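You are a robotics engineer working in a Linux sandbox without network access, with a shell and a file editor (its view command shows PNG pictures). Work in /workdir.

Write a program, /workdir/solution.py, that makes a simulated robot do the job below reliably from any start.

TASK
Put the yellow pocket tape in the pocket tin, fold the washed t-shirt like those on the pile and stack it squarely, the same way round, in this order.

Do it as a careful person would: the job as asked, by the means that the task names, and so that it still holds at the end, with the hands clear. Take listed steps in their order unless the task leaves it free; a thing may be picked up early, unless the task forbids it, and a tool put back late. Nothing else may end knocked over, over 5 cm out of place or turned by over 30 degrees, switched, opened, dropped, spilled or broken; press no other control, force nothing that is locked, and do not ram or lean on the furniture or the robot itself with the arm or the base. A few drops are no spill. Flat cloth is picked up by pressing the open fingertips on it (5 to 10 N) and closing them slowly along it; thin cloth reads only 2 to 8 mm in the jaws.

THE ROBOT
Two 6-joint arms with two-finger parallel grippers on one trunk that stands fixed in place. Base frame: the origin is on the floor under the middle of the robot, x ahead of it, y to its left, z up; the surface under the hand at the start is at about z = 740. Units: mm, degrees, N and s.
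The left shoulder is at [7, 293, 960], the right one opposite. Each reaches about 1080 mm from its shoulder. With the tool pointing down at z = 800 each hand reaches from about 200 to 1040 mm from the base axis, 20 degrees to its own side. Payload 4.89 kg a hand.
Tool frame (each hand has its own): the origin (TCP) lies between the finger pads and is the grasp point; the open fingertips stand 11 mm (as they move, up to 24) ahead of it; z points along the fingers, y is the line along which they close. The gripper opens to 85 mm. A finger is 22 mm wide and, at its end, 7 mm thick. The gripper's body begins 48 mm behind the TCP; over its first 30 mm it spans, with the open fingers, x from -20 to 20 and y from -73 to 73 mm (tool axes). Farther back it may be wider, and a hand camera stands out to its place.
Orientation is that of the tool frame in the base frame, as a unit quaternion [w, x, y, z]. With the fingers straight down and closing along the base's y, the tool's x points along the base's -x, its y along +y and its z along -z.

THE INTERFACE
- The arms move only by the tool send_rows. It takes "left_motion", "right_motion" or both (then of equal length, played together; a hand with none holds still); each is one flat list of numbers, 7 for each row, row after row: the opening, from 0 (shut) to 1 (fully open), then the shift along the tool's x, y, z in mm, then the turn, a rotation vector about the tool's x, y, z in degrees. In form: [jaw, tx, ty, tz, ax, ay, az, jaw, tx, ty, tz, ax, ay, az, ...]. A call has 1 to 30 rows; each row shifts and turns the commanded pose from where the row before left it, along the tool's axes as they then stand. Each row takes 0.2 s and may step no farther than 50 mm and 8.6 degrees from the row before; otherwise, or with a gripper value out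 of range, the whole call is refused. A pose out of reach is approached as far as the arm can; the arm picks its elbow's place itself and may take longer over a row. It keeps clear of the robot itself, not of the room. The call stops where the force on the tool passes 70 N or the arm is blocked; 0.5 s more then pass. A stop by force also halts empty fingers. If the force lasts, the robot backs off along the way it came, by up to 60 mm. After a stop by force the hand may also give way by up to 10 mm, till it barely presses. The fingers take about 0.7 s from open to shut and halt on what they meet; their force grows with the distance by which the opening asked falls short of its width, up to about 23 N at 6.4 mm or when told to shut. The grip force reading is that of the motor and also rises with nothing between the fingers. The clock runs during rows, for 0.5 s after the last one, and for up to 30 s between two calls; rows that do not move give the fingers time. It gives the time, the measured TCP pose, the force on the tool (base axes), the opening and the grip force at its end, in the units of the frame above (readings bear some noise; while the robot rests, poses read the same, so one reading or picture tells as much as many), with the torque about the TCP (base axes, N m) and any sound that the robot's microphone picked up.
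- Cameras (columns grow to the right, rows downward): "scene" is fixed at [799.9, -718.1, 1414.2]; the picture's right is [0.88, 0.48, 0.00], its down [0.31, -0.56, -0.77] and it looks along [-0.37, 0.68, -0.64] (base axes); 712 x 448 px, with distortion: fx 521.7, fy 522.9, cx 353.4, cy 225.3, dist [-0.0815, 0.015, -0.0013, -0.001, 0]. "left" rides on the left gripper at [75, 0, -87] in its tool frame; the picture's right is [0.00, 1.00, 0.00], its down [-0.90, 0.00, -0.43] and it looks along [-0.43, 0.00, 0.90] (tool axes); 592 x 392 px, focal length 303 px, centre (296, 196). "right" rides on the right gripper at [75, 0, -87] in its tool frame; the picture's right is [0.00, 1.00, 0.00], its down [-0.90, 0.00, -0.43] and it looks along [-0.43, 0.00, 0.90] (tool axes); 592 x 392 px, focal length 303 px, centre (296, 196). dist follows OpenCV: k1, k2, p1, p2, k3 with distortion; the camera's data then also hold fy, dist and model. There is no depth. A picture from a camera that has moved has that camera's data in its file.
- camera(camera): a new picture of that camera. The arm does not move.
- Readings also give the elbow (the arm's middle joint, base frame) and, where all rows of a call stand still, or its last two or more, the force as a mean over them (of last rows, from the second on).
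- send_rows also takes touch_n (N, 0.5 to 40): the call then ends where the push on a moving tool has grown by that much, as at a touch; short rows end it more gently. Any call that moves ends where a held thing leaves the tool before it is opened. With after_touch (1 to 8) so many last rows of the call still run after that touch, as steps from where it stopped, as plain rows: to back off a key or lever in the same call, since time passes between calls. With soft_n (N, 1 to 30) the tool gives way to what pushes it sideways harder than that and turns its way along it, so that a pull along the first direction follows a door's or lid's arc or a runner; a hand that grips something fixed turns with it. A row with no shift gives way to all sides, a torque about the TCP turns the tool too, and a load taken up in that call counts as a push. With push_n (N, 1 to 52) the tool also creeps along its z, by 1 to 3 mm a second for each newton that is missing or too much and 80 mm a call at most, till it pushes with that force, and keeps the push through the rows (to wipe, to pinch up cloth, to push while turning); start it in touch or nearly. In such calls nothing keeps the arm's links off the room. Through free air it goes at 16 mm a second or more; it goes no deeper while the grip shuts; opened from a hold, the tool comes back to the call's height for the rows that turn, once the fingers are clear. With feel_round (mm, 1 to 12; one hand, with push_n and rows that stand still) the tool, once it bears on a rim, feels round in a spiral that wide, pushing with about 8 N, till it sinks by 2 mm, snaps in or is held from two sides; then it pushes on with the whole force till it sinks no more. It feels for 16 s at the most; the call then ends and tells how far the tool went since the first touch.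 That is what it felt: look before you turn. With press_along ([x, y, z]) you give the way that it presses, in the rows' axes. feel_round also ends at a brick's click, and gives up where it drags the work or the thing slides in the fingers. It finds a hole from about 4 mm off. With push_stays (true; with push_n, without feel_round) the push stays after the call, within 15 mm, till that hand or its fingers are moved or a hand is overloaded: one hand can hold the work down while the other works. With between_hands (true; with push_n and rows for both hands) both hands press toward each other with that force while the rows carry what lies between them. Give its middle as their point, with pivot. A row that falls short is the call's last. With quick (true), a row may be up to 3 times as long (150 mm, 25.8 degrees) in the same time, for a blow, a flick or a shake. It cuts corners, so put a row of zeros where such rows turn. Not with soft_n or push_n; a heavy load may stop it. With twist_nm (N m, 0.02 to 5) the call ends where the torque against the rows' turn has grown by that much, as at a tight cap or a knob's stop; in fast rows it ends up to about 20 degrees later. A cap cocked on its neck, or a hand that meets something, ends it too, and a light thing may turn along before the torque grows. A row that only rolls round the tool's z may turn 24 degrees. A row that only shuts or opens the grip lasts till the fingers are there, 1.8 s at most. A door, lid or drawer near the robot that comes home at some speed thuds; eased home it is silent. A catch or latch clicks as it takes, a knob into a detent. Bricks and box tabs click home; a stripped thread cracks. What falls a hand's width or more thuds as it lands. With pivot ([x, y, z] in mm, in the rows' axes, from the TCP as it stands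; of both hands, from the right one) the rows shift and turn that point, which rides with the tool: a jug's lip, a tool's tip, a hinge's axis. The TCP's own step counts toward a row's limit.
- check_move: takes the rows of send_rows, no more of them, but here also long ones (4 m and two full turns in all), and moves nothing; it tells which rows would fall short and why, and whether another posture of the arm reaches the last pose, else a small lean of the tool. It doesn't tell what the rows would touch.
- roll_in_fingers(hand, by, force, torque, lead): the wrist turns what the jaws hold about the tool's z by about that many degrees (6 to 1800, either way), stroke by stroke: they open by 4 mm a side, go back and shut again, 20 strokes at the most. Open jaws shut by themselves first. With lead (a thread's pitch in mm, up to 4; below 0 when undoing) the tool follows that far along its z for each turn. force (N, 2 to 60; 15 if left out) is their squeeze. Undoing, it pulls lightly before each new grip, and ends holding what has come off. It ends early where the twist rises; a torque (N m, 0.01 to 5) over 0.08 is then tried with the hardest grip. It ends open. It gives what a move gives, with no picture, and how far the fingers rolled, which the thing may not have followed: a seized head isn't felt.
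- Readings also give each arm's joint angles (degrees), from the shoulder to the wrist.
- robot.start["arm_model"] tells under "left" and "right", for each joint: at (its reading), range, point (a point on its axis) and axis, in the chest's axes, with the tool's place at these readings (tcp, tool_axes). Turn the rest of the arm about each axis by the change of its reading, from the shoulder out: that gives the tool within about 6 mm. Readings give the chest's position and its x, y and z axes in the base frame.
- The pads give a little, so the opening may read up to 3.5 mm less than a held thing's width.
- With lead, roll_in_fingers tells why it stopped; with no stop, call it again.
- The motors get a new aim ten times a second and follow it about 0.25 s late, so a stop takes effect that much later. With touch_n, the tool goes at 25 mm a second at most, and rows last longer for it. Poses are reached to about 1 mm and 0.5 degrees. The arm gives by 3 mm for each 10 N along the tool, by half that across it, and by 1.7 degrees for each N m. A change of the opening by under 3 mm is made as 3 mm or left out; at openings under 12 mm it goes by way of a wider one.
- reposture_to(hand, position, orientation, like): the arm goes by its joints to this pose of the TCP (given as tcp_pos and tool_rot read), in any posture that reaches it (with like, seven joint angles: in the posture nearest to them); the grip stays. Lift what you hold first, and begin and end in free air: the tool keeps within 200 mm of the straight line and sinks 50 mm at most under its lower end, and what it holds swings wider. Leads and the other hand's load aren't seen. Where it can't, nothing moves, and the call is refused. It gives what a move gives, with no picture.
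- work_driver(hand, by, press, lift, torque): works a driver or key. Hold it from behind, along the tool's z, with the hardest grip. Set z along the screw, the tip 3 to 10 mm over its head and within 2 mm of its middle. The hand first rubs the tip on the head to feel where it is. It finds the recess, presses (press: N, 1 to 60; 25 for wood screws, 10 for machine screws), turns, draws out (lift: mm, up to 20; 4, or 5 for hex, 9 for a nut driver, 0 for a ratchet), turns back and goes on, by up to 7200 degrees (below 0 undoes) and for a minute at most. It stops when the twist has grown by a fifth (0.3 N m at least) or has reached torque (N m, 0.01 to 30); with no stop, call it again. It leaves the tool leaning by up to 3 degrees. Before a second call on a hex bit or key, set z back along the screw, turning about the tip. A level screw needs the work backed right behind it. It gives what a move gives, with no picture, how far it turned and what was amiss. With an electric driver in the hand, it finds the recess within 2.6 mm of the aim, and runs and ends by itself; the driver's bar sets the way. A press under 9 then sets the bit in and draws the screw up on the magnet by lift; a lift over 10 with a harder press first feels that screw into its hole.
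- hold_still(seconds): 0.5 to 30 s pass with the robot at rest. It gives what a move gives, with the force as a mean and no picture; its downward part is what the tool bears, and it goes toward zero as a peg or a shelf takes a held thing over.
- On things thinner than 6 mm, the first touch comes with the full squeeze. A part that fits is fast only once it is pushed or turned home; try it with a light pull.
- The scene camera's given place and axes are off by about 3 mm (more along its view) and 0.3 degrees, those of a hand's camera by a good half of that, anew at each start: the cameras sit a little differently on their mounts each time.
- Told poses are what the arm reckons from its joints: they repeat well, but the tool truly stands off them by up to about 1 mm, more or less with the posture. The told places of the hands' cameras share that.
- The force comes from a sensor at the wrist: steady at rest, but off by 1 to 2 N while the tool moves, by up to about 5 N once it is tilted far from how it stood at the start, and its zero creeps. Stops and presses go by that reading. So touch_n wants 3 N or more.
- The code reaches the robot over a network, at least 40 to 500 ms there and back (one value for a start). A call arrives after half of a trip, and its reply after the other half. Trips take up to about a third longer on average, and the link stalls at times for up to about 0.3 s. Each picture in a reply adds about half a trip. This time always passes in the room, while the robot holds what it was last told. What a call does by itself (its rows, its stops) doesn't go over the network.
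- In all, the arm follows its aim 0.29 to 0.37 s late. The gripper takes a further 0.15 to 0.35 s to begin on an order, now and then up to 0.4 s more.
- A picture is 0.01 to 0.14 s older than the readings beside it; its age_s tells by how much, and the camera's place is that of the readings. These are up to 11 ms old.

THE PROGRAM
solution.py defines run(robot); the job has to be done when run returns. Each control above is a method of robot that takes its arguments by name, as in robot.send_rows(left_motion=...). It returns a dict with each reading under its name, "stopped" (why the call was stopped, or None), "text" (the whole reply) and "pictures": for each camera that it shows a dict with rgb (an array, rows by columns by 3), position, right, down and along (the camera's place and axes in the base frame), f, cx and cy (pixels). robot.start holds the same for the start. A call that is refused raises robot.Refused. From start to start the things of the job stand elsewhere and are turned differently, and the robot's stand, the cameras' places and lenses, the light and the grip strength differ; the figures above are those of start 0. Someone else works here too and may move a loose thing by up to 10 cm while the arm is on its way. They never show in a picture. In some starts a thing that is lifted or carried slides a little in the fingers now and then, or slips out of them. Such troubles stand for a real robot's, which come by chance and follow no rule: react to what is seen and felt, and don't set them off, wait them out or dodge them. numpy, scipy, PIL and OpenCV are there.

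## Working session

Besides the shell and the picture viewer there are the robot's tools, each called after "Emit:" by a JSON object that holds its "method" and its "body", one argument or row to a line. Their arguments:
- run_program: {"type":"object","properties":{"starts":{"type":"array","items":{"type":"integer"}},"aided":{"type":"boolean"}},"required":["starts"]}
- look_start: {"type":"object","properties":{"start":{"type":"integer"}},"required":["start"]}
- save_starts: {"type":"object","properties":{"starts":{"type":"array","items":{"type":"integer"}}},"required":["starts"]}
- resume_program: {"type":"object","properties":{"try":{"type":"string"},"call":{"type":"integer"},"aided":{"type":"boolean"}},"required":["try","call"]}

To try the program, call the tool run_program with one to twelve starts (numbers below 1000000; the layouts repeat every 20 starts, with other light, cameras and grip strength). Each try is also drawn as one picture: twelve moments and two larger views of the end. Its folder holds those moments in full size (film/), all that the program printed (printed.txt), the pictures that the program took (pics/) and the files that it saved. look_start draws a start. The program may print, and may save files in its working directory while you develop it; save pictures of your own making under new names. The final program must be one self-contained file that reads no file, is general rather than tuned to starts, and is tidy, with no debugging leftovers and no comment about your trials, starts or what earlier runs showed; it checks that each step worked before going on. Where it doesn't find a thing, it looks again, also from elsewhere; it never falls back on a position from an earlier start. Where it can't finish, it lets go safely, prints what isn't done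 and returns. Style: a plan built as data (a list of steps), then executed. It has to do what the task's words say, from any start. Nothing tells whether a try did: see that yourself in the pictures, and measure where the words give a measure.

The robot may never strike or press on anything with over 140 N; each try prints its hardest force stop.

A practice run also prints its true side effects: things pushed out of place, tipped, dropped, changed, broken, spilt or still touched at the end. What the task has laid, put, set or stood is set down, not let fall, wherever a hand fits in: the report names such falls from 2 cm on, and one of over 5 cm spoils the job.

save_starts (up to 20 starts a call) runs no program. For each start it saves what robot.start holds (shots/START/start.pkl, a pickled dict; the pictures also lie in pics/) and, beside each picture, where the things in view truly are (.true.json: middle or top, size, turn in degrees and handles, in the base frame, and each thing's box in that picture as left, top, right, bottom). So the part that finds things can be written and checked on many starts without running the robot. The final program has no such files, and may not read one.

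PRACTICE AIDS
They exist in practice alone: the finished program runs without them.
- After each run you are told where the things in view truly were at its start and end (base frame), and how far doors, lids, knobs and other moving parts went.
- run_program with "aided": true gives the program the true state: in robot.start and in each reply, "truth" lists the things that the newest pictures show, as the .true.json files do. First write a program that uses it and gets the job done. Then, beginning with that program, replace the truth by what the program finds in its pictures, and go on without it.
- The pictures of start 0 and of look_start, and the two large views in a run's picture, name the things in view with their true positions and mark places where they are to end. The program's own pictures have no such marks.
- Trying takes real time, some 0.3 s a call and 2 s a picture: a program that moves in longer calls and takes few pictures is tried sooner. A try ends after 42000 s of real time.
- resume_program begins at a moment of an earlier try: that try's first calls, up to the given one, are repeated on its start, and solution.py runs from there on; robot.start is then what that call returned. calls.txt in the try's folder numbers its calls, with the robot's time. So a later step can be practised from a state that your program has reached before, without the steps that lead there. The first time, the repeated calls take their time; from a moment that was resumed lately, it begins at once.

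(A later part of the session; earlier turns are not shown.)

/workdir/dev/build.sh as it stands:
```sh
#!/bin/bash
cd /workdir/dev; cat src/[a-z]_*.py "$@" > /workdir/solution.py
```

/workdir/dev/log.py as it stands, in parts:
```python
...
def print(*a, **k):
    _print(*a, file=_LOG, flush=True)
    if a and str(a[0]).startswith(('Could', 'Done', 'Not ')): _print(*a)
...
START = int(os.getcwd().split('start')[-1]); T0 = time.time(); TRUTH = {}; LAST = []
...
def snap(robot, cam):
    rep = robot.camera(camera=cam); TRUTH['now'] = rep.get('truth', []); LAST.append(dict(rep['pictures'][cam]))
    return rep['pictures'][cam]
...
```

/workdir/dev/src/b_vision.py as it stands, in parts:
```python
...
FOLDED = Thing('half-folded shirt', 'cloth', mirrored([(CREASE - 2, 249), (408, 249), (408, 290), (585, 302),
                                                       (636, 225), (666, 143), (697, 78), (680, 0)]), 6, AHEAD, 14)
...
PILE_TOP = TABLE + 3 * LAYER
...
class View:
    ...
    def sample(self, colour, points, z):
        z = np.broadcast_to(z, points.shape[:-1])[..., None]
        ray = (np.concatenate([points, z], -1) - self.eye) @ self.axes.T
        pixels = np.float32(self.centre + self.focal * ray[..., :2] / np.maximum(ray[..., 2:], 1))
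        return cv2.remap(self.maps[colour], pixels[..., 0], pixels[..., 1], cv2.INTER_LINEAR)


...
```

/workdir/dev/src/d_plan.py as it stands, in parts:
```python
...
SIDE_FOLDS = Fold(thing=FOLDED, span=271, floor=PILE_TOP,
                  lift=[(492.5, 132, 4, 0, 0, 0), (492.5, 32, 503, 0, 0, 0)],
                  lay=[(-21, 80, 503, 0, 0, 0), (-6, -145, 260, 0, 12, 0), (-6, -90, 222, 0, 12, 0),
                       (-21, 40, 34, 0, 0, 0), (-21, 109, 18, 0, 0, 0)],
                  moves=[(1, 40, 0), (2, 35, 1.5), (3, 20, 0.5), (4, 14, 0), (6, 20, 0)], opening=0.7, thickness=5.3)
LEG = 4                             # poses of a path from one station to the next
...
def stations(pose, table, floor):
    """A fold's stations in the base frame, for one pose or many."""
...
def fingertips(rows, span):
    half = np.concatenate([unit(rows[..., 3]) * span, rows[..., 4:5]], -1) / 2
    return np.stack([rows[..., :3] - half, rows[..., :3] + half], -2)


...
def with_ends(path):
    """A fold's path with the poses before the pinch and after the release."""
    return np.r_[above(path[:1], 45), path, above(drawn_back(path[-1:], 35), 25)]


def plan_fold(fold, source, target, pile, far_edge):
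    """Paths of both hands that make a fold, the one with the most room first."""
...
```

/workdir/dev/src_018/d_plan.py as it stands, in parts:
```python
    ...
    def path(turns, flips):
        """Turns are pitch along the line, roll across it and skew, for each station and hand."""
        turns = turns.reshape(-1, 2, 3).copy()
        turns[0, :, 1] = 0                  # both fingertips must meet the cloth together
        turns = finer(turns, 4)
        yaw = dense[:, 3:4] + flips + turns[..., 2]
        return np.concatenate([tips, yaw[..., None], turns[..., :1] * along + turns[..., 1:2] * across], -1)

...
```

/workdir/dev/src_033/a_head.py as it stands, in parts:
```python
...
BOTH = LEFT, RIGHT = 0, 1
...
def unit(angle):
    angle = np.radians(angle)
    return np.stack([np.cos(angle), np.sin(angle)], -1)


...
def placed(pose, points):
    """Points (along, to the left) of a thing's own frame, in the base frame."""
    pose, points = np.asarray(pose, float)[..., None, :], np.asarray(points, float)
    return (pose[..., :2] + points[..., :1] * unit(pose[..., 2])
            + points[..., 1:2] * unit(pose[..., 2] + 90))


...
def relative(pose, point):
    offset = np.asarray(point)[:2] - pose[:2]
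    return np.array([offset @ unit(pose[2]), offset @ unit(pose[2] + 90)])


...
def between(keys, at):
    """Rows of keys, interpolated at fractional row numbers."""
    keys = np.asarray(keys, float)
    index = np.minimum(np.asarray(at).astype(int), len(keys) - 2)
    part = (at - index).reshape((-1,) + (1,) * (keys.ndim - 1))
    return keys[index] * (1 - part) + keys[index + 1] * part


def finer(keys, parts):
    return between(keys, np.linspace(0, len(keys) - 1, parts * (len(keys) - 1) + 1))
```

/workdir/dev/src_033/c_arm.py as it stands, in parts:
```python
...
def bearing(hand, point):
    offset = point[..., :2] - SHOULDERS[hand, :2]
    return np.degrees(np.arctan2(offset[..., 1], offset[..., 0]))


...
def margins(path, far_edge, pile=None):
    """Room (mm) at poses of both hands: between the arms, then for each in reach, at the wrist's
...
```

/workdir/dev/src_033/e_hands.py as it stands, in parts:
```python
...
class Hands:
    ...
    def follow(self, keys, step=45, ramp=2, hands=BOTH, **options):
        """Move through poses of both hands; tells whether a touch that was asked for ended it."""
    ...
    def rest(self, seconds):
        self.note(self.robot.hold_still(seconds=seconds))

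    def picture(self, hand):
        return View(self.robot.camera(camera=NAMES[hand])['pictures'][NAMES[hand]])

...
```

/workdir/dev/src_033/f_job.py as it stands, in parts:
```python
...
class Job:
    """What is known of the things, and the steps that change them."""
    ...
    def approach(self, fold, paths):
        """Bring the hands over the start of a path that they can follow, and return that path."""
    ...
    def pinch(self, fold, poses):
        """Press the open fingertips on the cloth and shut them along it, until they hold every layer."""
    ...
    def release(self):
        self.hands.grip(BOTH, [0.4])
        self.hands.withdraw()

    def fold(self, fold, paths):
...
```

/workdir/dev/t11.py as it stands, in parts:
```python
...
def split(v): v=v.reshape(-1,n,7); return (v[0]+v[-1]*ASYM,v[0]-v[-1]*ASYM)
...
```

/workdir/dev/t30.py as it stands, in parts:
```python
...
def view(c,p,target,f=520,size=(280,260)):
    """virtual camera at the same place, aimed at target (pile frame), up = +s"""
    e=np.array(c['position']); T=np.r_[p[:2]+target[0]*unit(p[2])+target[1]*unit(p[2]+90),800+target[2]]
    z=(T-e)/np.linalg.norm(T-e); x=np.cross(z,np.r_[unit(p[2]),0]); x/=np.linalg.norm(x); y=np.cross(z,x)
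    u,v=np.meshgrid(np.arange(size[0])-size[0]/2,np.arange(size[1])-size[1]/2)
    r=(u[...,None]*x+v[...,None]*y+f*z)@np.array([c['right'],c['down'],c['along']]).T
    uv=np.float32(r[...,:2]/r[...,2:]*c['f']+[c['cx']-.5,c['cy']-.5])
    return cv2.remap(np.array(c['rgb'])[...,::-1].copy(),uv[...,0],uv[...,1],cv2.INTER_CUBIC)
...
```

```bash
cd /workdir/dev; export OMP_NUM_THREADS=1
cat > x13.py <<'E'

# ======================= EXPERIMENT: several lay-outs per start
TURN = SIDE_FOLDS.lay[1]
VARS = dict(
    B=(20, [TURN]),
    F=(47, [TURN]),
    L=(26, [(-21, 55, 378, 0, 0, 0), (-15, -70, 358, 0, 0, 0), TURN]),
    T=(26, [(-21, -33, 381, 0, 0, 0), (-15, -195, 290, 0, 0, 0), TURN]),
    S=(24, [(-21, -20, 395, 0, 0, 0), (34, -145, 260, 0, 12, 0)]),
    N=(24, [(-21, -20, 395, 0, 0, 0), (-46, -145, 260, 0, 0, 0)]),
    Y=(24, [(-21, -20, 395, 0, 0, 0), (-6, -140, 260, 12, -20, 0)]),
)
def variant_keys(path, pile, table):
    rows = stations(pile, [SIDE_FOLDS.lay[0], *table], PILE_TOP); rows = finer(rows, 3)
    t = np.array([relative(pile, r)[1] for r in rows]); part = np.clip((t[0] - t) / 225, 0, 1)
    keys = between(path[2 * LEG:3 * LEG + 1], part * LEG)
    keys[..., :3] = fingertips(rows, SIDE_FOLDS.span); keys[..., 3] += (rows[:, 3] - pile[2])[:, None]
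    return keys[1:]
def bare(view, pile, t0=-160, t1=-120):
    grid = np.stack(np.meshgrid(np.arange(-186, -40.), np.arange(t0, t1, 2.), indexing='ij'), -1)
    return (view.sample('top', placed(pile, grid), PILE_TOP + 5) > .5).any(1).nonzero()[0].max(initial=0)
_fold0 = Job.fold
def _fold(self, fold, paths):
    if fold.thing is not FOLDED: return _fold0(self, fold, paths)
    global LABEL
    h = self.hands; path = self.approach(fold, paths); self.pinch(fold, path[0])
    h.follow(path[1:LEG + 1], step=40, ramp=5); h.follow(path[LEG + 1:2 * LEG + 1], step=35, ramp=5); h.rest(1.5)
    names = list(VARS); k = (START // 20 * 3 + START % 20) % len(names); names = names[k:] + names[:k]
    hidden = abs(path[4 * LEG, LEFT, 3] - self.pile[2]) > 90
    if hidden: names = ['B', 'F', 'L']
    trials = []
    for n in range(len(names) + 2):
        name = names[n] if n < len(names) else sorted(trials[:len(names)], key=lambda t: t['bare'])[n - len(names)]['name']
        step, table = VARS[name]; keys = variant_keys(path, self.pile, table)
        room = margins(keys, h.far_edge, self.pile).min(); print('   VARIANT', name, 'room', room)
        if room < -8: name = 'b'; step, table = VARS['B']; keys = variant_keys(path, self.pile, table)
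        if trials: h.follow(path[2 * LEG:2 * LEG + 1], step=38, ramp=4); h.rest(0.8)
        h.follow(keys, step=step, ramp=4); snap(self.robot, 'left'); turn = LAST[-1]
        h.follow(path[4 * LEG:4 * LEG + 1], step=14, ramp=3)
        b = bare(h.picture(LEFT), self.pile); left = LAST[-1]; snap(self.robot, 'scene')
        trials.append(dict(name=name.upper(), bare=b, turn=turn, left=left, scene=LAST[-1])); print('   TRIAL', name, b)
        pickle.dump((self.pile, trials), open('trials.pkl', 'wb'))
        if min(map(h.width, BOTH)) < 1: break
        if n >= len(names) - 1 and (b <= 42 or hidden): break
    LABEL = '%s%d' % (name, b); _print(' '.join('%s%d' % (t['name'], t['bare']) for t in trials))
    h.follow(path[4 * LEG + 1:], step=20, ramp=5); self.release()
    h.follow(path[path[:, :, 2].min(1) > fold.floor + 130][-1:])
Job.fold = _fold
E
cat > t35.py <<'E'
import sys,re,glob
exec(''.join(open(f).read() for f in sorted(glob.glob('/workdir/dev/src/[a-z]_*.py'))))
exec(open('x13.py').read())
np.set_printoptions(linewidth=200,suppress=True,precision=0)
for r in sys.argv[1:]:
    log=open(glob.glob(f'/workdir/runs/0*_start{r}/log.txt')[0]).read(); num=lambda s:np.array([float(v) for v in s.split()])
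    sh,pile,far=num(re.findall(r'found half-folded shirt \[([^\]]*)\]',log)[-1]),num(re.findall(r'found pile \[([^\]]*)\]',log)[-1]),float(re.findall(r'far=np.float64\(([\d.]*)',log)[0])
    ps=plan_fold(SIDE_FOLDS,sh,pile,pile,far); path=ps[0]
    print(r,sh,pile,[(int(p[16,0,3]),int(margins(with_ends(p),far,pile).min())) for p in ps],{n:(int(m.min()),int(m.argmin())) for n,(s,t) in VARS.items() for m in [margins(variant_keys(path,pile,t),far,pile).min(0)]},flush=True)
E
(python t35.py 7025 7026 7008 7029 7030 7033 > o0.txt &) ; python t35.py 7037 4036 4060 4024 3012 3019 > o1.txt; sleep 8; cat o0.txt o1.txt
```

```text
7025 [554. 466. -88.] [ 532. -446.  -14.] [(-13, 21), (-13, 18), (-13, 19)] {'B': (19, 0), 'F': (19, 0), 'L': (12, 0), 'T': (-22, 1), 'S': (3, 1), 'N': (10, 0), 'Y': (-1, 1)}
7026 [634. 409. -96.] [ 556. -434.   -3.] [(-3, 24), (-3, 20), (-3, 10)] {'B': (24, 1), 'F': (24, 1), 'L': (18, 0), 'T': (-26, 1), 'S': (8, 1), 'N': (16, 0), 'Y': (-2, 1)}
7008 [ 903.  719. -104.] [ 541. -427.    3.] [(3, 10), (3, 24), (3, 21)] {'B': (14, 0), 'F': (14, 0), 'L': (15, 0), 'T': (-27, 1), 'S': (11, 1), 'N': (10, 0), 'Y': (-2, 1)}
7029 [638. 421. -96.] [ 572. -438.   -8.] [(-7, 20), (-7, 21), (-7, 19)] {'B': (24, 0), 'F': (24, 0), 'L': (16, 0), 'T': (-23, 1), 'S': (5, 1), 'N': (15, 0), 'Y': (-1, 1)}
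7030 [546. 486. -88.] [ 562. -422.   -9.] [(-9, 23), (-9, 10), (-9, 22)] {'B': (22, 0), 'F': (22, 0), 'L': (15, 0), 'T': (-24, 1), 'S': (5, 1), 'N': (18, 0), 'Y': (-1, 1)}
7033 [552. 443. -88.] [ 514. -428.   -2.] [(-1, 22), (-2, 24), (-2, 16)] {'B': (24, 1), 'F': (24, 1), 'L': (17, 0), 'T': (-27, 1), 'S': (10, 1), 'N': (19, 0), 'Y': (-2, 1)}
7037 [553. 419. -88.] [ 591. -458.  -13.] [(-12, 22), (-12, 22), (-12, 18)] {'B': (24, 1), 'F': (24, 1), 'L': (18, 0), 'T': (-20, 1), 'S': (2, 1), 'N': (17, 0), 'Y': (0, 1)}
4036 [524. 481. -80.] [ 556. -419.   -4.] [(-4, 18), (-4, 15), (-4, 23)] {'B': (24, 1), 'F': (24, 1), 'L': (20, 0), 'T': (-26, 1), 'S': (7, 1), 'N': (18, 0), 'Y': (-2, 1)}
4060 [ 259. -456.   23.] [ 373. -495.   -3.] [(-183, 18), (-3, 12), (-183, 16), (-3, 8), (-3, 11), (-183, -20)] {'B': (18, 1), 'F': (18, 1), 'L': (18, 1), 'T': (-35, 1), 'S': (7, 1), 'N': (0, 0), 'Y': (-19, 0)}
4024 [ 307. -341.   15.] [ 412. -460.    2.] [(-178, 21), (1, 22), (-178, 23), (1, -10), (1, -51), (-178, -63)] {'B': (23, 0), 'F': (23, 0), 'L': (16, 0), 'T': (-29, 1), 'S': (17, 1), 'N': (0, 0), 'Y': (-21, 0)}
3012 [ 296. -216.    8.] [ 396. -421.    4.] [(-176, 20), (-176, 23), (3, 15), (3, -17), (-176, -31), (3, -22)] {'B': (23, 0), 'F': (23, 0), 'L': (22, 0), 'T': (-33, 1), 'S': (17, 1), 'N': (4, 0), 'Y': (-19, 0)}
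3019 [ 315. -248.    8.] [ 405. -409.   23.] [(-156, 23), (23, 21), (-156, 19), (23, 10), (-156, 0), (23, -8)] {'B': (24, 1), 'F': (24, 1), 'L': (18, 0), 'T': (-33, 1), 'S': (24, 0), 'N': (12, 0), 'Y': (-1, 1)}
```

```bash
cd /workdir/dev; export OMP_NUM_THREADS=1
python - <<'E'
s=open('x13.py').read()
s=s.replace("    return keys[1:]\n","""    for _ in range(25):
        m = margins(keys, 2000, pile); keys[m[:, 1] < 8, LEFT, 4:] += 1.0 * unit(bearing(LEFT, keys[-1, LEFT]))
    return keys[1:]
""").replace("(-15, -195, 290, 0, 0, 0)","(-15, -188, 292, 0, 0, 0)")
open('x13.py','w').write(s)
E
(python t35.py 7025 7026 7008 > o0.txt &) ; python t35.py 7037 4060 3012 > o1.txt; sleep 4; cat o0.txt o1.txt
```

```text
7025 [554. 466. -88.] [ 532. -446.  -14.] [(-13, 21), (-13, 18), (-13, 19)] {'B': (19, 0), 'F': (19, 0), 'L': (12, 0), 'T': (-2, 0), 'S': (10, 1), 'N': (10, 0), 'Y': (9, 1)}
7026 [634. 409. -96.] [ 556. -434.   -3.] [(-3, 24), (-3, 20), (-3, 10)] {'B': (24, 1), 'F': (24, 1), 'L': (18, 0), 'T': (5, 0), 'S': (8, 1), 'N': (16, 0), 'Y': (8, 1)}
7008 [ 903.  719. -104.] [ 541. -427.    3.] [(3, 10), (3, 24), (3, 21)] {'B': (14, 0), 'F': (14, 0), 'L': (15, 0), 'T': (-9, 0), 'S': (11, 1), 'N': (10, 0), 'Y': (9, 1)}
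7037 [553. 419. -88.] [ 591. -458.  -13.] [(-12, 22), (-12, 22), (-12, 18)] {'B': (24, 1), 'F': (24, 1), 'L': (18, 0), 'T': (5, 0), 'S': (9, 1), 'N': (17, 0), 'Y': (9, 1)}
4060 [ 259. -456.   23.] [ 373. -495.   -3.] [(-183, 18), (-3, 12), (-183, 16), (-3, 8), (-3, 11), (-183, -20)] {'B': (18, 1), 'F': (18, 1), 'L': (18, 1), 'T': (-7, 0), 'S': (9, 1), 'N': (0, 0), 'Y': (-3, 0)}
3012 [ 296. -216.    8.] [ 396. -421.    4.] [(-176, 20), (-176, 23), (3, 15), (3, -17), (-176, -31), (3, -22)] {'B': (23, 0), 'F': (23, 0), 'L': (22, 0), 'T': (4, 0), 'S': (17, 1), 'N': (4, 0), 'Y': (-6, 0)}
```

```bash
cd /workdir/dev; export OMP_NUM_THREADS=1
python - <<'E'
s=open('x13.py').read()
s=s.replace("        h.follow(keys, step=step, ramp=4); snap(self.robot, 'left'); turn = LAST[-1]\n","""        try: h.follow(keys, step=step, ramp=4)
        except Trouble as e: print('   variant failed', e)
        snap(self.robot, 'left'); turn = LAST[-1]
""").replace("if room < -8","if room < -4")
open('x13.py','w').write(s)
print([(n,(n//20*3+n%20)%7) for n in (7205,7209,7217,7210,7213,7206,7208,7225,7229,7237,7216,7212)])
E
./build.sh log.py x13.py; python -m py_compile ../solution.py && echo ok
```

```text
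[(7205, 0), (7209, 4), (7217, 5), (7210, 5), (7213, 1), (7206, 1), (7208, 3), (7225, 3), (7229, 0), (7237, 1), (7216, 4), (7212, 0)]
ok
```

Emit:
{"method": "run_program", "body": {
  "starts": [7205,7209,7217,7210,7213,7206,7208,7225,7229,7237,7216,7212]
}}

```text
start 7205: the program crashed; ended at 162 s after 66 calls; force stops 0; side effects: wj crew pile was pushed out of place; wj crew tee is still touched; picture: runs/034_start7205/film.png
truly, at the start (base frame, mm): yellow pocket tape middle [292.0, 149.0, 753.0], turned 56.0 degrees; pocket tin top [521.0, 225.0, 743.0], turned -98.0 degrees; washed orange crew t-shirt middle [605.0, -190.0, 742.0], its own corners (two of the hem, then the upper outer ends) [[238.0, 59.0, 742.0], [238.0, -439.0, 742.0], [788.0, -552.0, 741.0], [787.0, 172.0, 741.0]], the middle of its top edge [919.0, -190.0, 742.0], 100% lying open; pocket tin middle [521.0, 225.0, 754.0], turned -8.0 degrees
truly, at the end (base frame, mm): yellow pocket tape middle [522.0, 225.0, 757.0], turned -8.0 degrees; pocket tin top [521.0, 225.0, 743.0], turned -98.0 degrees; washed orange crew t-shirt middle [525.0, -574.0, 921.0], its own corners (two of the hem, then the upper outer ends) [[660.0, -618.0, 968.0], [666.0, -502.0, 800.0], [609.0, -412.0, 803.0], [592.0, -596.0, 862.0]], the middle of its top edge [705.0, -640.0, 961.0], 16% lying open; folded orange crew t-shirt middle [556.0, -452.0, 789.0], turned -104.0 degrees; folded orange crew t-shirt middle [563.0, -460.0, 769.0], turned -103.0 degrees; folded orange crew t-shirt middle [567.0, -461.0, 749.0], turned -105.0 degrees
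Traceback (most recent call last):
  File "solution.py", line 960, in run
    if (undone and not step.tidies) or not carry_out(step, job, robot):
                                           ~~~~~~~~~^^^^^^^^^^^^^^^^^^
  File "solution.py", line 949, in carry_out
    step.action(job)
    ~~~~~~~~~~~^^^^^
  File "solution.py", line 883, in fold_onto_pile
    self.fold(SIDE_FOLDS, plan_fold(SIDE_FOLDS, self.shirt, self.pile, self.pile, self.edges.far))
    ~~~~~~~~~^^^^^^^^^^^^^^^^^^^^^^^^^^^^^^^^^^^^^^^^^^^^^^^^^^^^^^^^^^^^^^^^^^^^^^^^^^^^^^^^^^^^^
  File "solution.py", line 1079, in _fold
    snap(self.robot, 'left'); turn = LAST[-1]
         ^^^^^^^^^^
AttributeError: 'Job' object has no attribute 'robot'

start 7209: the program crashed; ended at 244 s after 91 calls; force stops 0; side effects: wj crew pile was pushed out of place; wj crew tee is still touched; picture: runs/034_start7209/film.png
truly, at the start (base frame, mm): yellow pocket tape middle [428.0, 325.0, 753.0], turned -164.0 degrees; pocket tin top [513.0, 186.0, 743.0], turned -107.0 degrees; washed orange crew t-shirt middle [705.0, -140.0, 742.0], its own corners (two of the hem, then the upper outer ends) [[338.0, 109.0, 742.0], [338.0, -389.0, 742.0], [887.0, -502.0, 741.0], [887.0, 222.0, 741.0]], the middle of its top edge [1018.0, -140.0, 742.0], 100% lying open; pocket tin middle [513.0, 186.0, 754.0], turned -17.0 degrees
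truly, at the end (base frame, mm): yellow pocket tape middle [515.0, 187.0, 757.0], turned 162.0 degrees; pocket tin top [513.0, 186.0, 743.0], turned -107.0 degrees; washed orange crew t-shirt middle [547.0, -579.0, 936.0], its own corners (two of the hem, then the upper outer ends) [[700.0, -605.0, 986.0], [663.0, -517.0, 800.0], [561.0, -431.0, 800.0], [620.0, -568.0, 880.0]], the middle of its top edge [730.0, -612.0, 981.0], 14% lying open; folded orange crew t-shirt middle [538.0, -444.0, 789.0], turned -98.0 degrees; folded orange crew t-shirt middle [547.0, -458.0, 769.0], turned -97.0 degrees; folded orange crew t-shirt middle [552.0, -457.0, 749.0], turned -99.0 degrees
Could not put the tape in the tin: stopped in row 6 (left hand): the held thing left the tool; the commanded pose is now the measured one.
Could not put the tape in the tin: stopped in row 5 (left hand): the held thing left the tool; the commanded pose is now the measured one.
Traceback (most recent call last):
  File "solution.py", line 960, in run
    if (undone and not step.tidies) or not carry_out(step, job, robot):
                                           ~~~~~~~~~^^^^^^^^^^^^^^^^^^
  File "solution.py", line 949, in carry_out
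    step.action(job)
    ~~~~~~~~~~~^^^^^
  File "solution.py", line 883, in fold_onto_pile
    self.fold(SIDE_FOLDS, plan_fold(SIDE_FOLDS, self.shirt, self.pile, self.pile, self.edges.far))
    ~~~~~~~~~^^^^^^^^^^^^^^^^^^^^^^^^^^^^^^^^^^^^^^^^^^^^^^^^^^^^^^^^^^^^^^^^^^^^^^^^^^^^^^^^^^^^^
  File "solution.py", line 1079, in _fold
    snap(self.robot, 'left'); turn = LAST[-1]
         ^^^^^^^^^^
AttributeError: 'Job' object has no attribute 'robot'

start 7217: the program crashed; ended at 174 s after 66 calls; force stops 0; side effects: wj crew pile was pushed out of place; wj crew tee is still touched; picture: runs/034_start7217/film.png
truly, at the start (base frame, mm): yellow pocket tape middle [382.0, 9.0, 753.0], turned 95.0 degrees; pocket tin top [550.0, 147.0, 743.0], turned -81.0 degrees; washed orange crew t-shirt middle [705.0, -340.0, 742.0], its own corners (two of the hem, then the upper outer ends) [[338.0, -91.0, 742.0], [338.0, -589.0, 742.0], [888.0, -702.0, 741.0], [887.0, 22.0, 741.0]], the middle of its top edge [1019.0, -340.0, 742.0], 100% lying open; pocket tin middle [550.0, 147.0, 754.0], turned 9.0 degrees
truly, at the end (base frame, mm): yellow pocket tape middle [549.0, 152.0, 757.0], turned 8.0 degrees; pocket tin top [550.0, 147.0, 743.0], turned -81.0 degrees; washed orange crew t-shirt middle [524.0, -563.0, 921.0], its own corners (two of the hem, then the upper outer ends) [[654.0, -605.0, 976.0], [693.0, -510.0, 805.0], [637.0, -417.0, 801.0], [569.0, -579.0, 862.0]], the middle of its top edge [695.0, -632.0, 961.0], 15% lying open; folded orange crew t-shirt middle [590.0, -453.0, 789.0], turned -103.0 degrees; folded orange crew t-shirt middle [603.0, -460.0, 749.0], turned -104.0 degrees
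Traceback (most recent call last):
  File "solution.py", line 960, in run
    if (undone and not step.tidies) or not carry_out(step, job, robot):
                                           ~~~~~~~~~^^^^^^^^^^^^^^^^^^
  File "solution.py", line 949, in carry_out
    step.action(job)
    ~~~~~~~~~~~^^^^^
  File "solution.py", line 883, in fold_onto_pile
    self.fold(SIDE_FOLDS, plan_fold(SIDE_FOLDS, self.shirt, self.pile, self.pile, self.edges.far))
    ~~~~~~~~~^^^^^^^^^^^^^^^^^^^^^^^^^^^^^^^^^^^^^^^^^^^^^^^^^^^^^^^^^^^^^^^^^^^^^^^^^^^^^^^^^^^^^
  File "solution.py", line 1079, in _fold
    snap(self.robot, 'left'); turn = LAST[-1]
         ^^^^^^^^^^
AttributeError: 'Job' object has no attribute 'robot'

start 7210: the program crashed; ended at 173 s after 66 calls; force stops 0; side effects: wj crew pile was pushed out of place; wj crew tee is still touched; picture: runs/034_start7210/film.png
truly, at the start (base frame, mm): yellow pocket tape middle [383.0, 127.0, 753.0], turned -125.0 degrees; pocket tin top [539.0, 259.0, 743.0], turned -118.0 degrees; washed orange crew t-shirt middle [655.0, -240.0, 742.0], its own corners (two of the hem, then the upper outer ends) [[288.0, 9.0, 742.0], [288.0, -489.0, 742.0], [837.0, -602.0, 741.0], [837.0, 122.0, 741.0]], the middle of its top edge [968.0, -240.0, 742.0], 100% lying open; pocket tin middle [539.0, 259.0, 754.0], turned -28.0 degrees
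truly, at the end (base frame, mm): yellow pocket tape middle [538.0, 262.0, 757.0], turned 152.0 degrees; pocket tin top [539.0, 259.0, 743.0], turned -118.0 degrees; washed orange crew t-shirt middle [517.0, -539.0, 922.0], its own corners (two of the hem, then the upper outer ends) [[648.0, -578.0, 960.0], [663.0, -499.0, 804.0], [629.0, -382.0, 800.0], [574.0, -554.0, 859.0]], the middle of its top edge [696.0, -600.0, 958.0], 16% lying open; folded orange crew t-shirt middle [580.0, -425.0, 789.0], turned -101.0 degrees; folded orange crew t-shirt middle [587.0, -437.0, 769.0], turned -100.0 degrees; folded orange crew t-shirt middle [593.0, -433.0, 749.0], turned -103.0 degrees
Traceback (most recent call last):
  File "solution.py", line 960, in run
    if (undone and not step.tidies) or not carry_out(step, job, robot):
                                           ~~~~~~~~~^^^^^^^^^^^^^^^^^^
  File "solution.py", line 949, in carry_out
    step.action(job)
    ~~~~~~~~~~~^^^^^
  File "solution.py", line 883, in fold_onto_pile
    self.fold(SIDE_FOLDS, plan_fold(SIDE_FOLDS, self.shirt, self.pile, self.pile, self.edges.far))
    ~~~~~~~~~^^^^^^^^^^^^^^^^^^^^^^^^^^^^^^^^^^^^^^^^^^^^^^^^^^^^^^^^^^^^^^^^^^^^^^^^^^^^^^^^^^^^^
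  File "solution.py", line 1079, in _fold
    snap(self.robot, 'left'); turn = LAST[-1]
         ^^^^^^^^^^
AttributeError: 'Job' object has no attribute 'robot'

start 7213: the program crashed; ended at 172 s after 66 calls; force stops 0; side effects: wj crew pile was pushed out of place; wj crew tee is still touched; picture: runs/034_start7213/film.png
truly, at the start (base frame, mm): yellow pocket tape middle [366.0, 325.0, 753.0], turned 96.0 degrees; pocket tin top [565.0, 200.0, 743.0], turned -81.0 degrees; washed orange crew t-shirt middle [705.0, -140.0, 742.0], its own corners (two of the hem, then the upper outer ends) [[338.0, 109.0, 742.0], [338.0, -389.0, 742.0], [887.0, -502.0, 741.0], [887.0, 222.0, 741.0]], the middle of its top edge [1018.0, -140.0, 742.0], 100% lying open; pocket tin middle [565.0, 200.0, 754.0], turned 9.0 degrees
truly, at the end (base frame, mm): yellow pocket tape middle [566.0, 202.0, 757.0], turned 9.0 degrees; washed orange crew t-shirt middle [504.0, -555.0, 923.0], its own corners (two of the hem, then the upper outer ends) [[635.0, -570.0, 968.0], [636.0, -467.0, 809.0], [566.0, -376.0, 802.0], [569.0, -555.0, 862.0]], the middle of its top edge [695.0, -592.0, 964.0], 17% lying open; folded orange crew t-shirt middle [516.0, -426.0, 789.0], turned -93.0 degrees; folded orange crew t-shirt middle [531.0, -435.0, 749.0], turned -95.0 degrees
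Traceback (most recent call last):
  File "solution.py", line 960, in run
    if (undone and not step.tidies) or not carry_out(step, job, robot):
                                           ~~~~~~~~~^^^^^^^^^^^^^^^^^^
  File "solution.py", line 949, in carry_out
    step.action(job)
    ~~~~~~~~~~~^^^^^
  File "solution.py", line 883, in fold_onto_pile
    self.fold(SIDE_FOLDS, plan_fold(SIDE_FOLDS, self.shirt, self.pile, self.pile, self.edges.far))
    ~~~~~~~~~^^^^^^^^^^^^^^^^^^^^^^^^^^^^^^^^^^^^^^^^^^^^^^^^^^^^^^^^^^^^^^^^^^^^^^^^^^^^^^^^^^^^^
  File "solution.py", line 1079, in _fold
    snap(self.robot, 'left'); turn = LAST[-1]
         ^^^^^^^^^^
AttributeError: 'Job' object has no attribute 'robot'

start 7206: the program crashed; ended at 156 s after 66 calls; force stops 0; side effects: wj crew pile was pushed out of place; wj crew tee is still touched; picture: runs/034_start7206/film.png
truly, at the start (base frame, mm): yellow pocket tape middle [337.0, 211.0, 753.0], turned 11.0 degrees; pocket tin top [566.0, 151.0, 743.0], turned -115.0 degrees; washed orange crew t-shirt middle [655.0, -240.0, 742.0], its own corners (two of the hem, then the upper outer ends) [[288.0, 9.0, 742.0], [288.0, -489.0, 742.0], [837.0, -602.0, 741.0], [837.0, 122.0, 741.0]], the middle of its top edge [968.0, -240.0, 742.0], 100% lying open; pocket tin middle [566.0, 151.0, 754.0], turned -25.0 degrees
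truly, at the end (base frame, mm): yellow pocket tape middle [565.0, 153.0, 757.0], turned 65.0 degrees; washed orange crew t-shirt middle [522.0, -577.0, 921.0], its own corners (two of the hem, then the upper outer ends) [[671.0, -593.0, 968.0], [664.0, -490.0, 800.0], [568.0, -396.0, 809.0], [584.0, -589.0, 864.0]], the middle of its top edge [701.0, -618.0, 957.0], 16% lying open; folded orange crew t-shirt middle [532.0, -453.0, 789.0], turned -94.0 degrees; folded orange crew t-shirt middle [542.0, -463.0, 769.0], turned -93.0 degrees; folded orange crew t-shirt middle [548.0, -464.0, 749.0], turned -95.0 degrees
Traceback (most recent call last):
  File "solution.py", line 960, in run
    if (undone and not step.tidies) or not carry_out(step, job, robot):
                                           ~~~~~~~~~^^^^^^^^^^^^^^^^^^
  File "solution.py", line 949, in carry_out
    step.action(job)
    ~~~~~~~~~~~^^^^^
  File "solution.py", line 883, in fold_onto_pile
    self.fold(SIDE_FOLDS, plan_fold(SIDE_FOLDS, self.shirt, self.pile, self.pile, self.edges.far))
    ~~~~~~~~~^^^^^^^^^^^^^^^^^^^^^^^^^^^^^^^^^^^^^^^^^^^^^^^^^^^^^^^^^^^^^^^^^^^^^^^^^^^^^^^^^^^^^
  File "solution.py", line 1079, in _fold
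    snap(self.robot, 'left'); turn = LAST[-1]
         ^^^^^^^^^^
AttributeError: 'Job' object has no attribute 'robot'

start 7208: the program crashed; ended at 194 s after 73 calls; force stops 0; side effects: wj crew pile was pushed out of place; wj crew tee is still touched; picture: runs/034_start7208/film.png
truly, at the start (base frame, mm): yellow pocket tape middle [401.0, 55.0, 753.0], turned 9.0 degrees; pocket tin top [571.0, 31.0, 743.0], turned -101.0 degrees; washed orange crew t-shirt middle [705.0, -290.0, 742.0], its own corners (two of the hem, then the upper outer ends) [[338.0, -41.0, 742.0], [338.0, -539.0, 742.0], [888.0, -652.0, 741.0], [887.0, 72.0, 741.0]], the middle of its top edge [1019.0, -290.0, 742.0], 100% lying open; pocket tin middle [571.0, 31.0, 754.0], turned -11.0 degrees; folded orange crew t-shirt middle [584.0, -806.0, 789.0], turned -90.0 degrees; folded orange crew t-shirt middle [593.0, -810.0, 769.0], turned -89.0 degrees; folded orange crew t-shirt middle [600.0, -807.0, 749.0], turned -91.0 degrees
truly, at the end (base frame, mm): yellow pocket tape middle [570.0, 30.0, 757.0], turned 79.0 degrees; pocket tin top [571.0, 31.0, 743.0], turned -101.0 degrees; washed orange crew t-shirt middle [538.0, -551.0, 922.0], its own corners (two of the hem, then the upper outer ends) [[681.0, -534.0, 962.0], [634.0, -455.0, 807.0], [566.0, -377.0, 805.0], [614.0, -526.0, 862.0]], the middle of its top edge [725.0, -569.0, 960.0], 15% lying open; folded orange crew t-shirt middle [544.0, -421.0, 789.0], turned -88.0 degrees; folded orange crew t-shirt middle [553.0, -422.0, 769.0], turned -87.0 degrees; folded orange crew t-shirt middle [558.0, -425.0, 749.0], turned -89.0 degrees
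Traceback (most recent call last):
  File "solution.py", line 960, in run
    if (undone and not step.tidies) or not carry_out(step, job, robot):
                                           ~~~~~~~~~^^^^^^^^^^^^^^^^^^
  File "solution.py", line 949, in carry_out
    step.action(job)
    ~~~~~~~~~~~^^^^^
  File "solution.py", line 883, in fold_onto_pile
    self.fold(SIDE_FOLDS, plan_fold(SIDE_FOLDS, self.shirt, self.pile, self.pile, self.edges.far))
    ~~~~~~~~~^^^^^^^^^^^^^^^^^^^^^^^^^^^^^^^^^^^^^^^^^^^^^^^^^^^^^^^^^^^^^^^^^^^^^^^^^^^^^^^^^^^^^
  File "solution.py", line 1079, in _fold
    snap(self.robot, 'left'); turn = LAST[-1]
         ^^^^^^^^^^
AttributeError: 'Job' object has no attribute 'robot'

start 7225: the program crashed; ended at 177 s after 66 calls; force stops 0; side effects: wj crew pile was pushed out of place; wj crew tee is still touched; picture: runs/034_start7225/film.png
truly, at the start (base frame, mm): yellow pocket tape middle [292.0, 149.0, 753.0], turned 56.0 degrees; pocket tin top [521.0, 225.0, 743.0], turned -98.0 degrees; washed orange crew t-shirt middle [605.0, -190.0, 742.0], its own corners (two of the hem, then the upper outer ends) [[238.0, 59.0, 742.0], [238.0, -439.0, 742.0], [787.0, -552.0, 741.0], [787.0, 172.0, 741.0]], the middle of its top edge [918.0, -190.0, 742.0], 100% lying open; pocket tin middle [521.0, 225.0, 754.0], turned -8.0 degrees
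truly, at the end (base frame, mm): yellow pocket tape middle [519.0, 224.0, 757.0], turned -8.0 degrees; pocket tin top [521.0, 225.0, 743.0], turned -98.0 degrees; washed orange crew t-shirt middle [518.0, -580.0, 923.0], its own corners (two of the hem, then the upper outer ends) [[636.0, -606.0, 991.0], [656.0, -520.0, 805.0], [599.0, -423.0, 801.0], [588.0, -576.0, 868.0]], the middle of its top edge [691.0, -652.0, 964.0], 16% lying open; folded orange crew t-shirt middle [557.0, -453.0, 789.0], turned -104.0 degrees; folded orange crew t-shirt middle [564.0, -461.0, 769.0], turned -103.0 degrees; folded orange crew t-shirt middle [568.0, -462.0, 749.0], turned -105.0 degrees
Traceback (most recent call last):
  File "solution.py", line 960, in run
    if (undone and not step.tidies) or not carry_out(step, job, robot):
                                           ~~~~~~~~~^^^^^^^^^^^^^^^^^^
  File "solution.py", line 949, in carry_out
    step.action(job)
    ~~~~~~~~~~~^^^^^
  File "solution.py", line 883, in fold_onto_pile
    self.fold(SIDE_FOLDS, plan_fold(SIDE_FOLDS, self.shirt, self.pile, self.pile, self.edges.far))
    ~~~~~~~~~^^^^^^^^^^^^^^^^^^^^^^^^^^^^^^^^^^^^^^^^^^^^^^^^^^^^^^^^^^^^^^^^^^^^^^^^^^^^^^^^^^^^^
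  File "solution.py", line 1079, in _fold
    snap(self.robot, 'left'); turn = LAST[-1]
         ^^^^^^^^^^
AttributeError: 'Job' object has no attribute 'robot'

start 7229: the program crashed; ended at 176 s after 66 calls; force stops 0; side effects: wj crew pile was pushed out of place; wj crew tee is still touched; picture: runs/034_start7229/film.png
truly, at the start (base frame, mm): yellow pocket tape middle [428.0, 325.0, 753.0], turned -164.0 degrees; pocket tin top [513.0, 186.0, 743.0], turned -107.0 degrees; washed orange crew t-shirt middle [705.0, -140.0, 742.0], its own corners (two of the hem, then the upper outer ends) [[338.0, 109.0, 742.0], [338.0, -389.0, 742.0], [887.0, -502.0, 741.0], [887.0, 222.0, 741.0]], the middle of its top edge [1018.0, -140.0, 742.0], 100% lying open; pocket tin middle [513.0, 186.0, 754.0], turned -17.0 degrees
truly, at the end (base frame, mm): yellow pocket tape middle [514.0, 186.0, 757.0], turned -107.0 degrees; pocket tin top [513.0, 186.0, 743.0], turned -107.0 degrees; washed orange crew t-shirt middle [553.0, -564.0, 922.0], its own corners (two of the hem, then the upper outer ends) [[685.0, -579.0, 974.0], [693.0, -485.0, 800.0], [611.0, -392.0, 800.0], [616.0, -571.0, 865.0]], the middle of its top edge [738.0, -597.0, 962.0], 15% lying open; folded orange crew t-shirt middle [571.0, -436.0, 789.0], turned -97.0 degrees; folded orange crew t-shirt middle [580.0, -448.0, 769.0], turned -96.0 degrees; folded orange crew t-shirt middle [585.0, -451.0, 749.0], turned -98.0 degrees
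Traceback (most recent call last):
  File "solution.py", line 960, in run
    if (undone and not step.tidies) or not carry_out(step, job, robot):
                                           ~~~~~~~~~^^^^^^^^^^^^^^^^^^
  File "solution.py", line 949, in carry_out
    step.action(job)
    ~~~~~~~~~~~^^^^^
  File "solution.py", line 883, in fold_onto_pile
    self.fold(SIDE_FOLDS, plan_fold(SIDE_FOLDS, self.shirt, self.pile, self.pile, self.edges.far))
    ~~~~~~~~~^^^^^^^^^^^^^^^^^^^^^^^^^^^^^^^^^^^^^^^^^^^^^^^^^^^^^^^^^^^^^^^^^^^^^^^^^^^^^^^^^^^^^
  File "solution.py", line 1079, in _fold
    snap(self.robot, 'left'); turn = LAST[-1]
         ^^^^^^^^^^
AttributeError: 'Job' object has no attribute 'robot'

start 7237: the program crashed; ended at 187 s after 66 calls; force stops 0; side effects: wj crew pile was pushed out of place; wj crew tee is still touched; picture: runs/034_start7237/film.png
truly, at the start (base frame, mm): yellow pocket tape middle [382.0, 8.0, 753.0], turned 95.0 degrees; pocket tin top [550.0, 147.0, 743.0], turned -81.0 degrees; washed orange crew t-shirt middle [705.0, -340.0, 742.0], its own corners (two of the hem, then the upper outer ends) [[338.0, -91.0, 742.0], [338.0, -589.0, 742.0], [887.0, -702.0, 741.0], [887.0, 22.0, 741.0]], the middle of its top edge [1018.0, -340.0, 742.0], 100% lying open; pocket tin middle [550.0, 147.0, 754.0], turned 9.0 degrees
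truly, at the end (base frame, mm): yellow pocket tape middle [551.0, 149.0, 757.0], turned 9.0 degrees; pocket tin top [550.0, 147.0, 743.0], turned -81.0 degrees; washed orange crew t-shirt middle [536.0, -594.0, 923.0], its own corners (two of the hem, then the upper outer ends) [[659.0, -626.0, 969.0], [686.0, -523.0, 804.0], [622.0, -427.0, 803.0], [591.0, -591.0, 866.0]], the middle of its top edge [714.0, -657.0, 967.0], 16% lying open; folded orange crew t-shirt middle [569.0, -473.0, 789.0], turned -104.0 degrees; folded orange crew t-shirt middle [582.0, -479.0, 749.0], turned -105.0 degrees
Traceback (most recent call last):
  File "solution.py", line 960, in run
    if (undone and not step.tidies) or not carry_out(step, job, robot):
                                           ~~~~~~~~~^^^^^^^^^^^^^^^^^^
  File "solution.py", line 949, in carry_out
    step.action(job)
    ~~~~~~~~~~~^^^^^
  File "solution.py", line 883, in fold_onto_pile
    self.fold(SIDE_FOLDS, plan_fold(SIDE_FOLDS, self.shirt, self.pile, self.pile, self.edges.far))
    ~~~~~~~~~^^^^^^^^^^^^^^^^^^^^^^^^^^^^^^^^^^^^^^^^^^^^^^^^^^^^^^^^^^^^^^^^^^^^^^^^^^^^^^^^^^^^^
  File "solution.py", line 1079, in _fold
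    snap(self.robot, 'left'); turn = LAST[-1]
         ^^^^^^^^^^
AttributeError: 'Job' object has no attribute 'robot'

start 7216: the program crashed; ended at 169 s after 66 calls; force stops 0; side effects: wj crew pile was pushed out of place; wj crew tee is still touched; picture: runs/034_start7216/film.png
truly, at the start (base frame, mm): yellow pocket tape middle [402.0, 119.0, 753.0], turned -151.0 degrees; pocket tin top [558.0, 258.0, 743.0], turned -96.0 degrees; washed orange crew t-shirt middle [705.0, -190.0, 742.0], its own corners (two of the hem, then the upper outer ends) [[338.0, 59.0, 742.0], [338.0, -439.0, 742.0], [887.0, -552.0, 741.0], [887.0, 172.0, 741.0]], the middle of its top edge [1018.0, -190.0, 742.0], 100% lying open; pocket tin middle [558.0, 258.0, 754.0], turned -6.0 degrees
truly, at the end (base frame, mm): yellow pocket tape middle [559.0, 255.0, 757.0], turned -96.0 degrees; pocket tin top [558.0, 258.0, 743.0], turned -96.0 degrees; washed orange crew t-shirt middle [566.0, -542.0, 924.0], its own corners (two of the hem, then the upper outer ends) [[708.0, -564.0, 965.0], [665.0, -460.0, 803.0], [591.0, -371.0, 802.0], [649.0, -520.0, 865.0]], the middle of its top edge [761.0, -566.0, 961.0], 16% lying open; folded orange crew t-shirt middle [552.0, -414.0, 789.0], turned -94.0 degrees; folded orange crew t-shirt middle [562.0, -423.0, 769.0], turned -93.0 degrees; folded orange crew t-shirt middle [566.0, -427.0, 749.0], turned -95.0 degrees
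Traceback (most recent call last):
  File "solution.py", line 960, in run
    if (undone and not step.tidies) or not carry_out(step, job, robot):
                                           ~~~~~~~~~^^^^^^^^^^^^^^^^^^
  File "solution.py", line 949, in carry_out
    step.action(job)
    ~~~~~~~~~~~^^^^^
  File "solution.py", line 883, in fold_onto_pile
    self.fold(SIDE_FOLDS, plan_fold(SIDE_FOLDS, self.shirt, self.pile, self.pile, self.edges.far))
    ~~~~~~~~~^^^^^^^^^^^^^^^^^^^^^^^^^^^^^^^^^^^^^^^^^^^^^^^^^^^^^^^^^^^^^^^^^^^^^^^^^^^^^^^^^^^^^
  File "solution.py", line 1079, in _fold
    snap(self.robot, 'left'); turn = LAST[-1]
         ^^^^^^^^^^
AttributeError: 'Job' object has no attribute 'robot'

start 7212: the program crashed; ended at 160 s after 70 calls; force stops 0; side effects: wj crew pile was pushed out of place; wj crew tee is still touched; picture: runs/034_start7212/film.png
truly, at the start (base frame, mm): yellow pocket tape middle [350.0, 98.0, 753.0], turned -34.0 degrees; pocket tin top [540.0, 159.0, 743.0], turned -58.0 degrees; washed orange crew t-shirt middle [655.0, -290.0, 742.0], its own corners (two of the hem, then the upper outer ends) [[288.0, -41.0, 742.0], [288.0, -539.0, 742.0], [838.0, -652.0, 741.0], [837.0, 72.0, 741.0]], the middle of its top edge [969.0, -290.0, 742.0], 100% lying open; pocket tin middle [540.0, 159.0, 754.0], turned 32.0 degrees
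truly, at the end (base frame, mm): yellow pocket tape middle [539.0, 159.0, 757.0], turned -58.0 degrees; pocket tin top [540.0, 159.0, 743.0], turned -58.0 degrees; washed orange crew t-shirt middle [403.0, -552.0, 922.0], its own corners (two of the hem, then the upper outer ends) [[544.0, -549.0, 976.0], [524.0, -455.0, 803.0], [438.0, -370.0, 801.0], [477.0, -550.0, 865.0]], the middle of its top edge [592.0, -569.0, 961.0], 16% lying open; folded orange crew t-shirt middle [402.0, -425.0, 789.0], turned -87.0 degrees; folded orange crew t-shirt middle [411.0, -425.0, 769.0], turned -86.0 degrees; folded orange crew t-shirt middle [416.0, -426.0, 749.0], turned -88.0 degrees
Traceback (most recent call last):
  File "solution.py", line 960, in run
    if (undone and not step.tidies) or not carry_out(step, job, robot):
                                           ~~~~~~~~~^^^^^^^^^^^^^^^^^^
  File "solution.py", line 949, in carry_out
    step.action(job)
    ~~~~~~~~~~~^^^^^
  File "solution.py", line 883, in fold_onto_pile
    self.fold(SIDE_FOLDS, plan_fold(SIDE_FOLDS, self.shirt, self.pile, self.pile, self.edges.far))
    ~~~~~~~~~^^^^^^^^^^^^^^^^^^^^^^^^^^^^^^^^^^^^^^^^^^^^^^^^^^^^^^^^^^^^^^^^^^^^^^^^^^^^^^^^^^^^^
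  File "solution.py", line 1079, in _fold
    snap(self.robot, 'left'); turn = LAST[-1]
         ^^^^^^^^^^
AttributeError: 'Job' object has no attribute 'robot'
```

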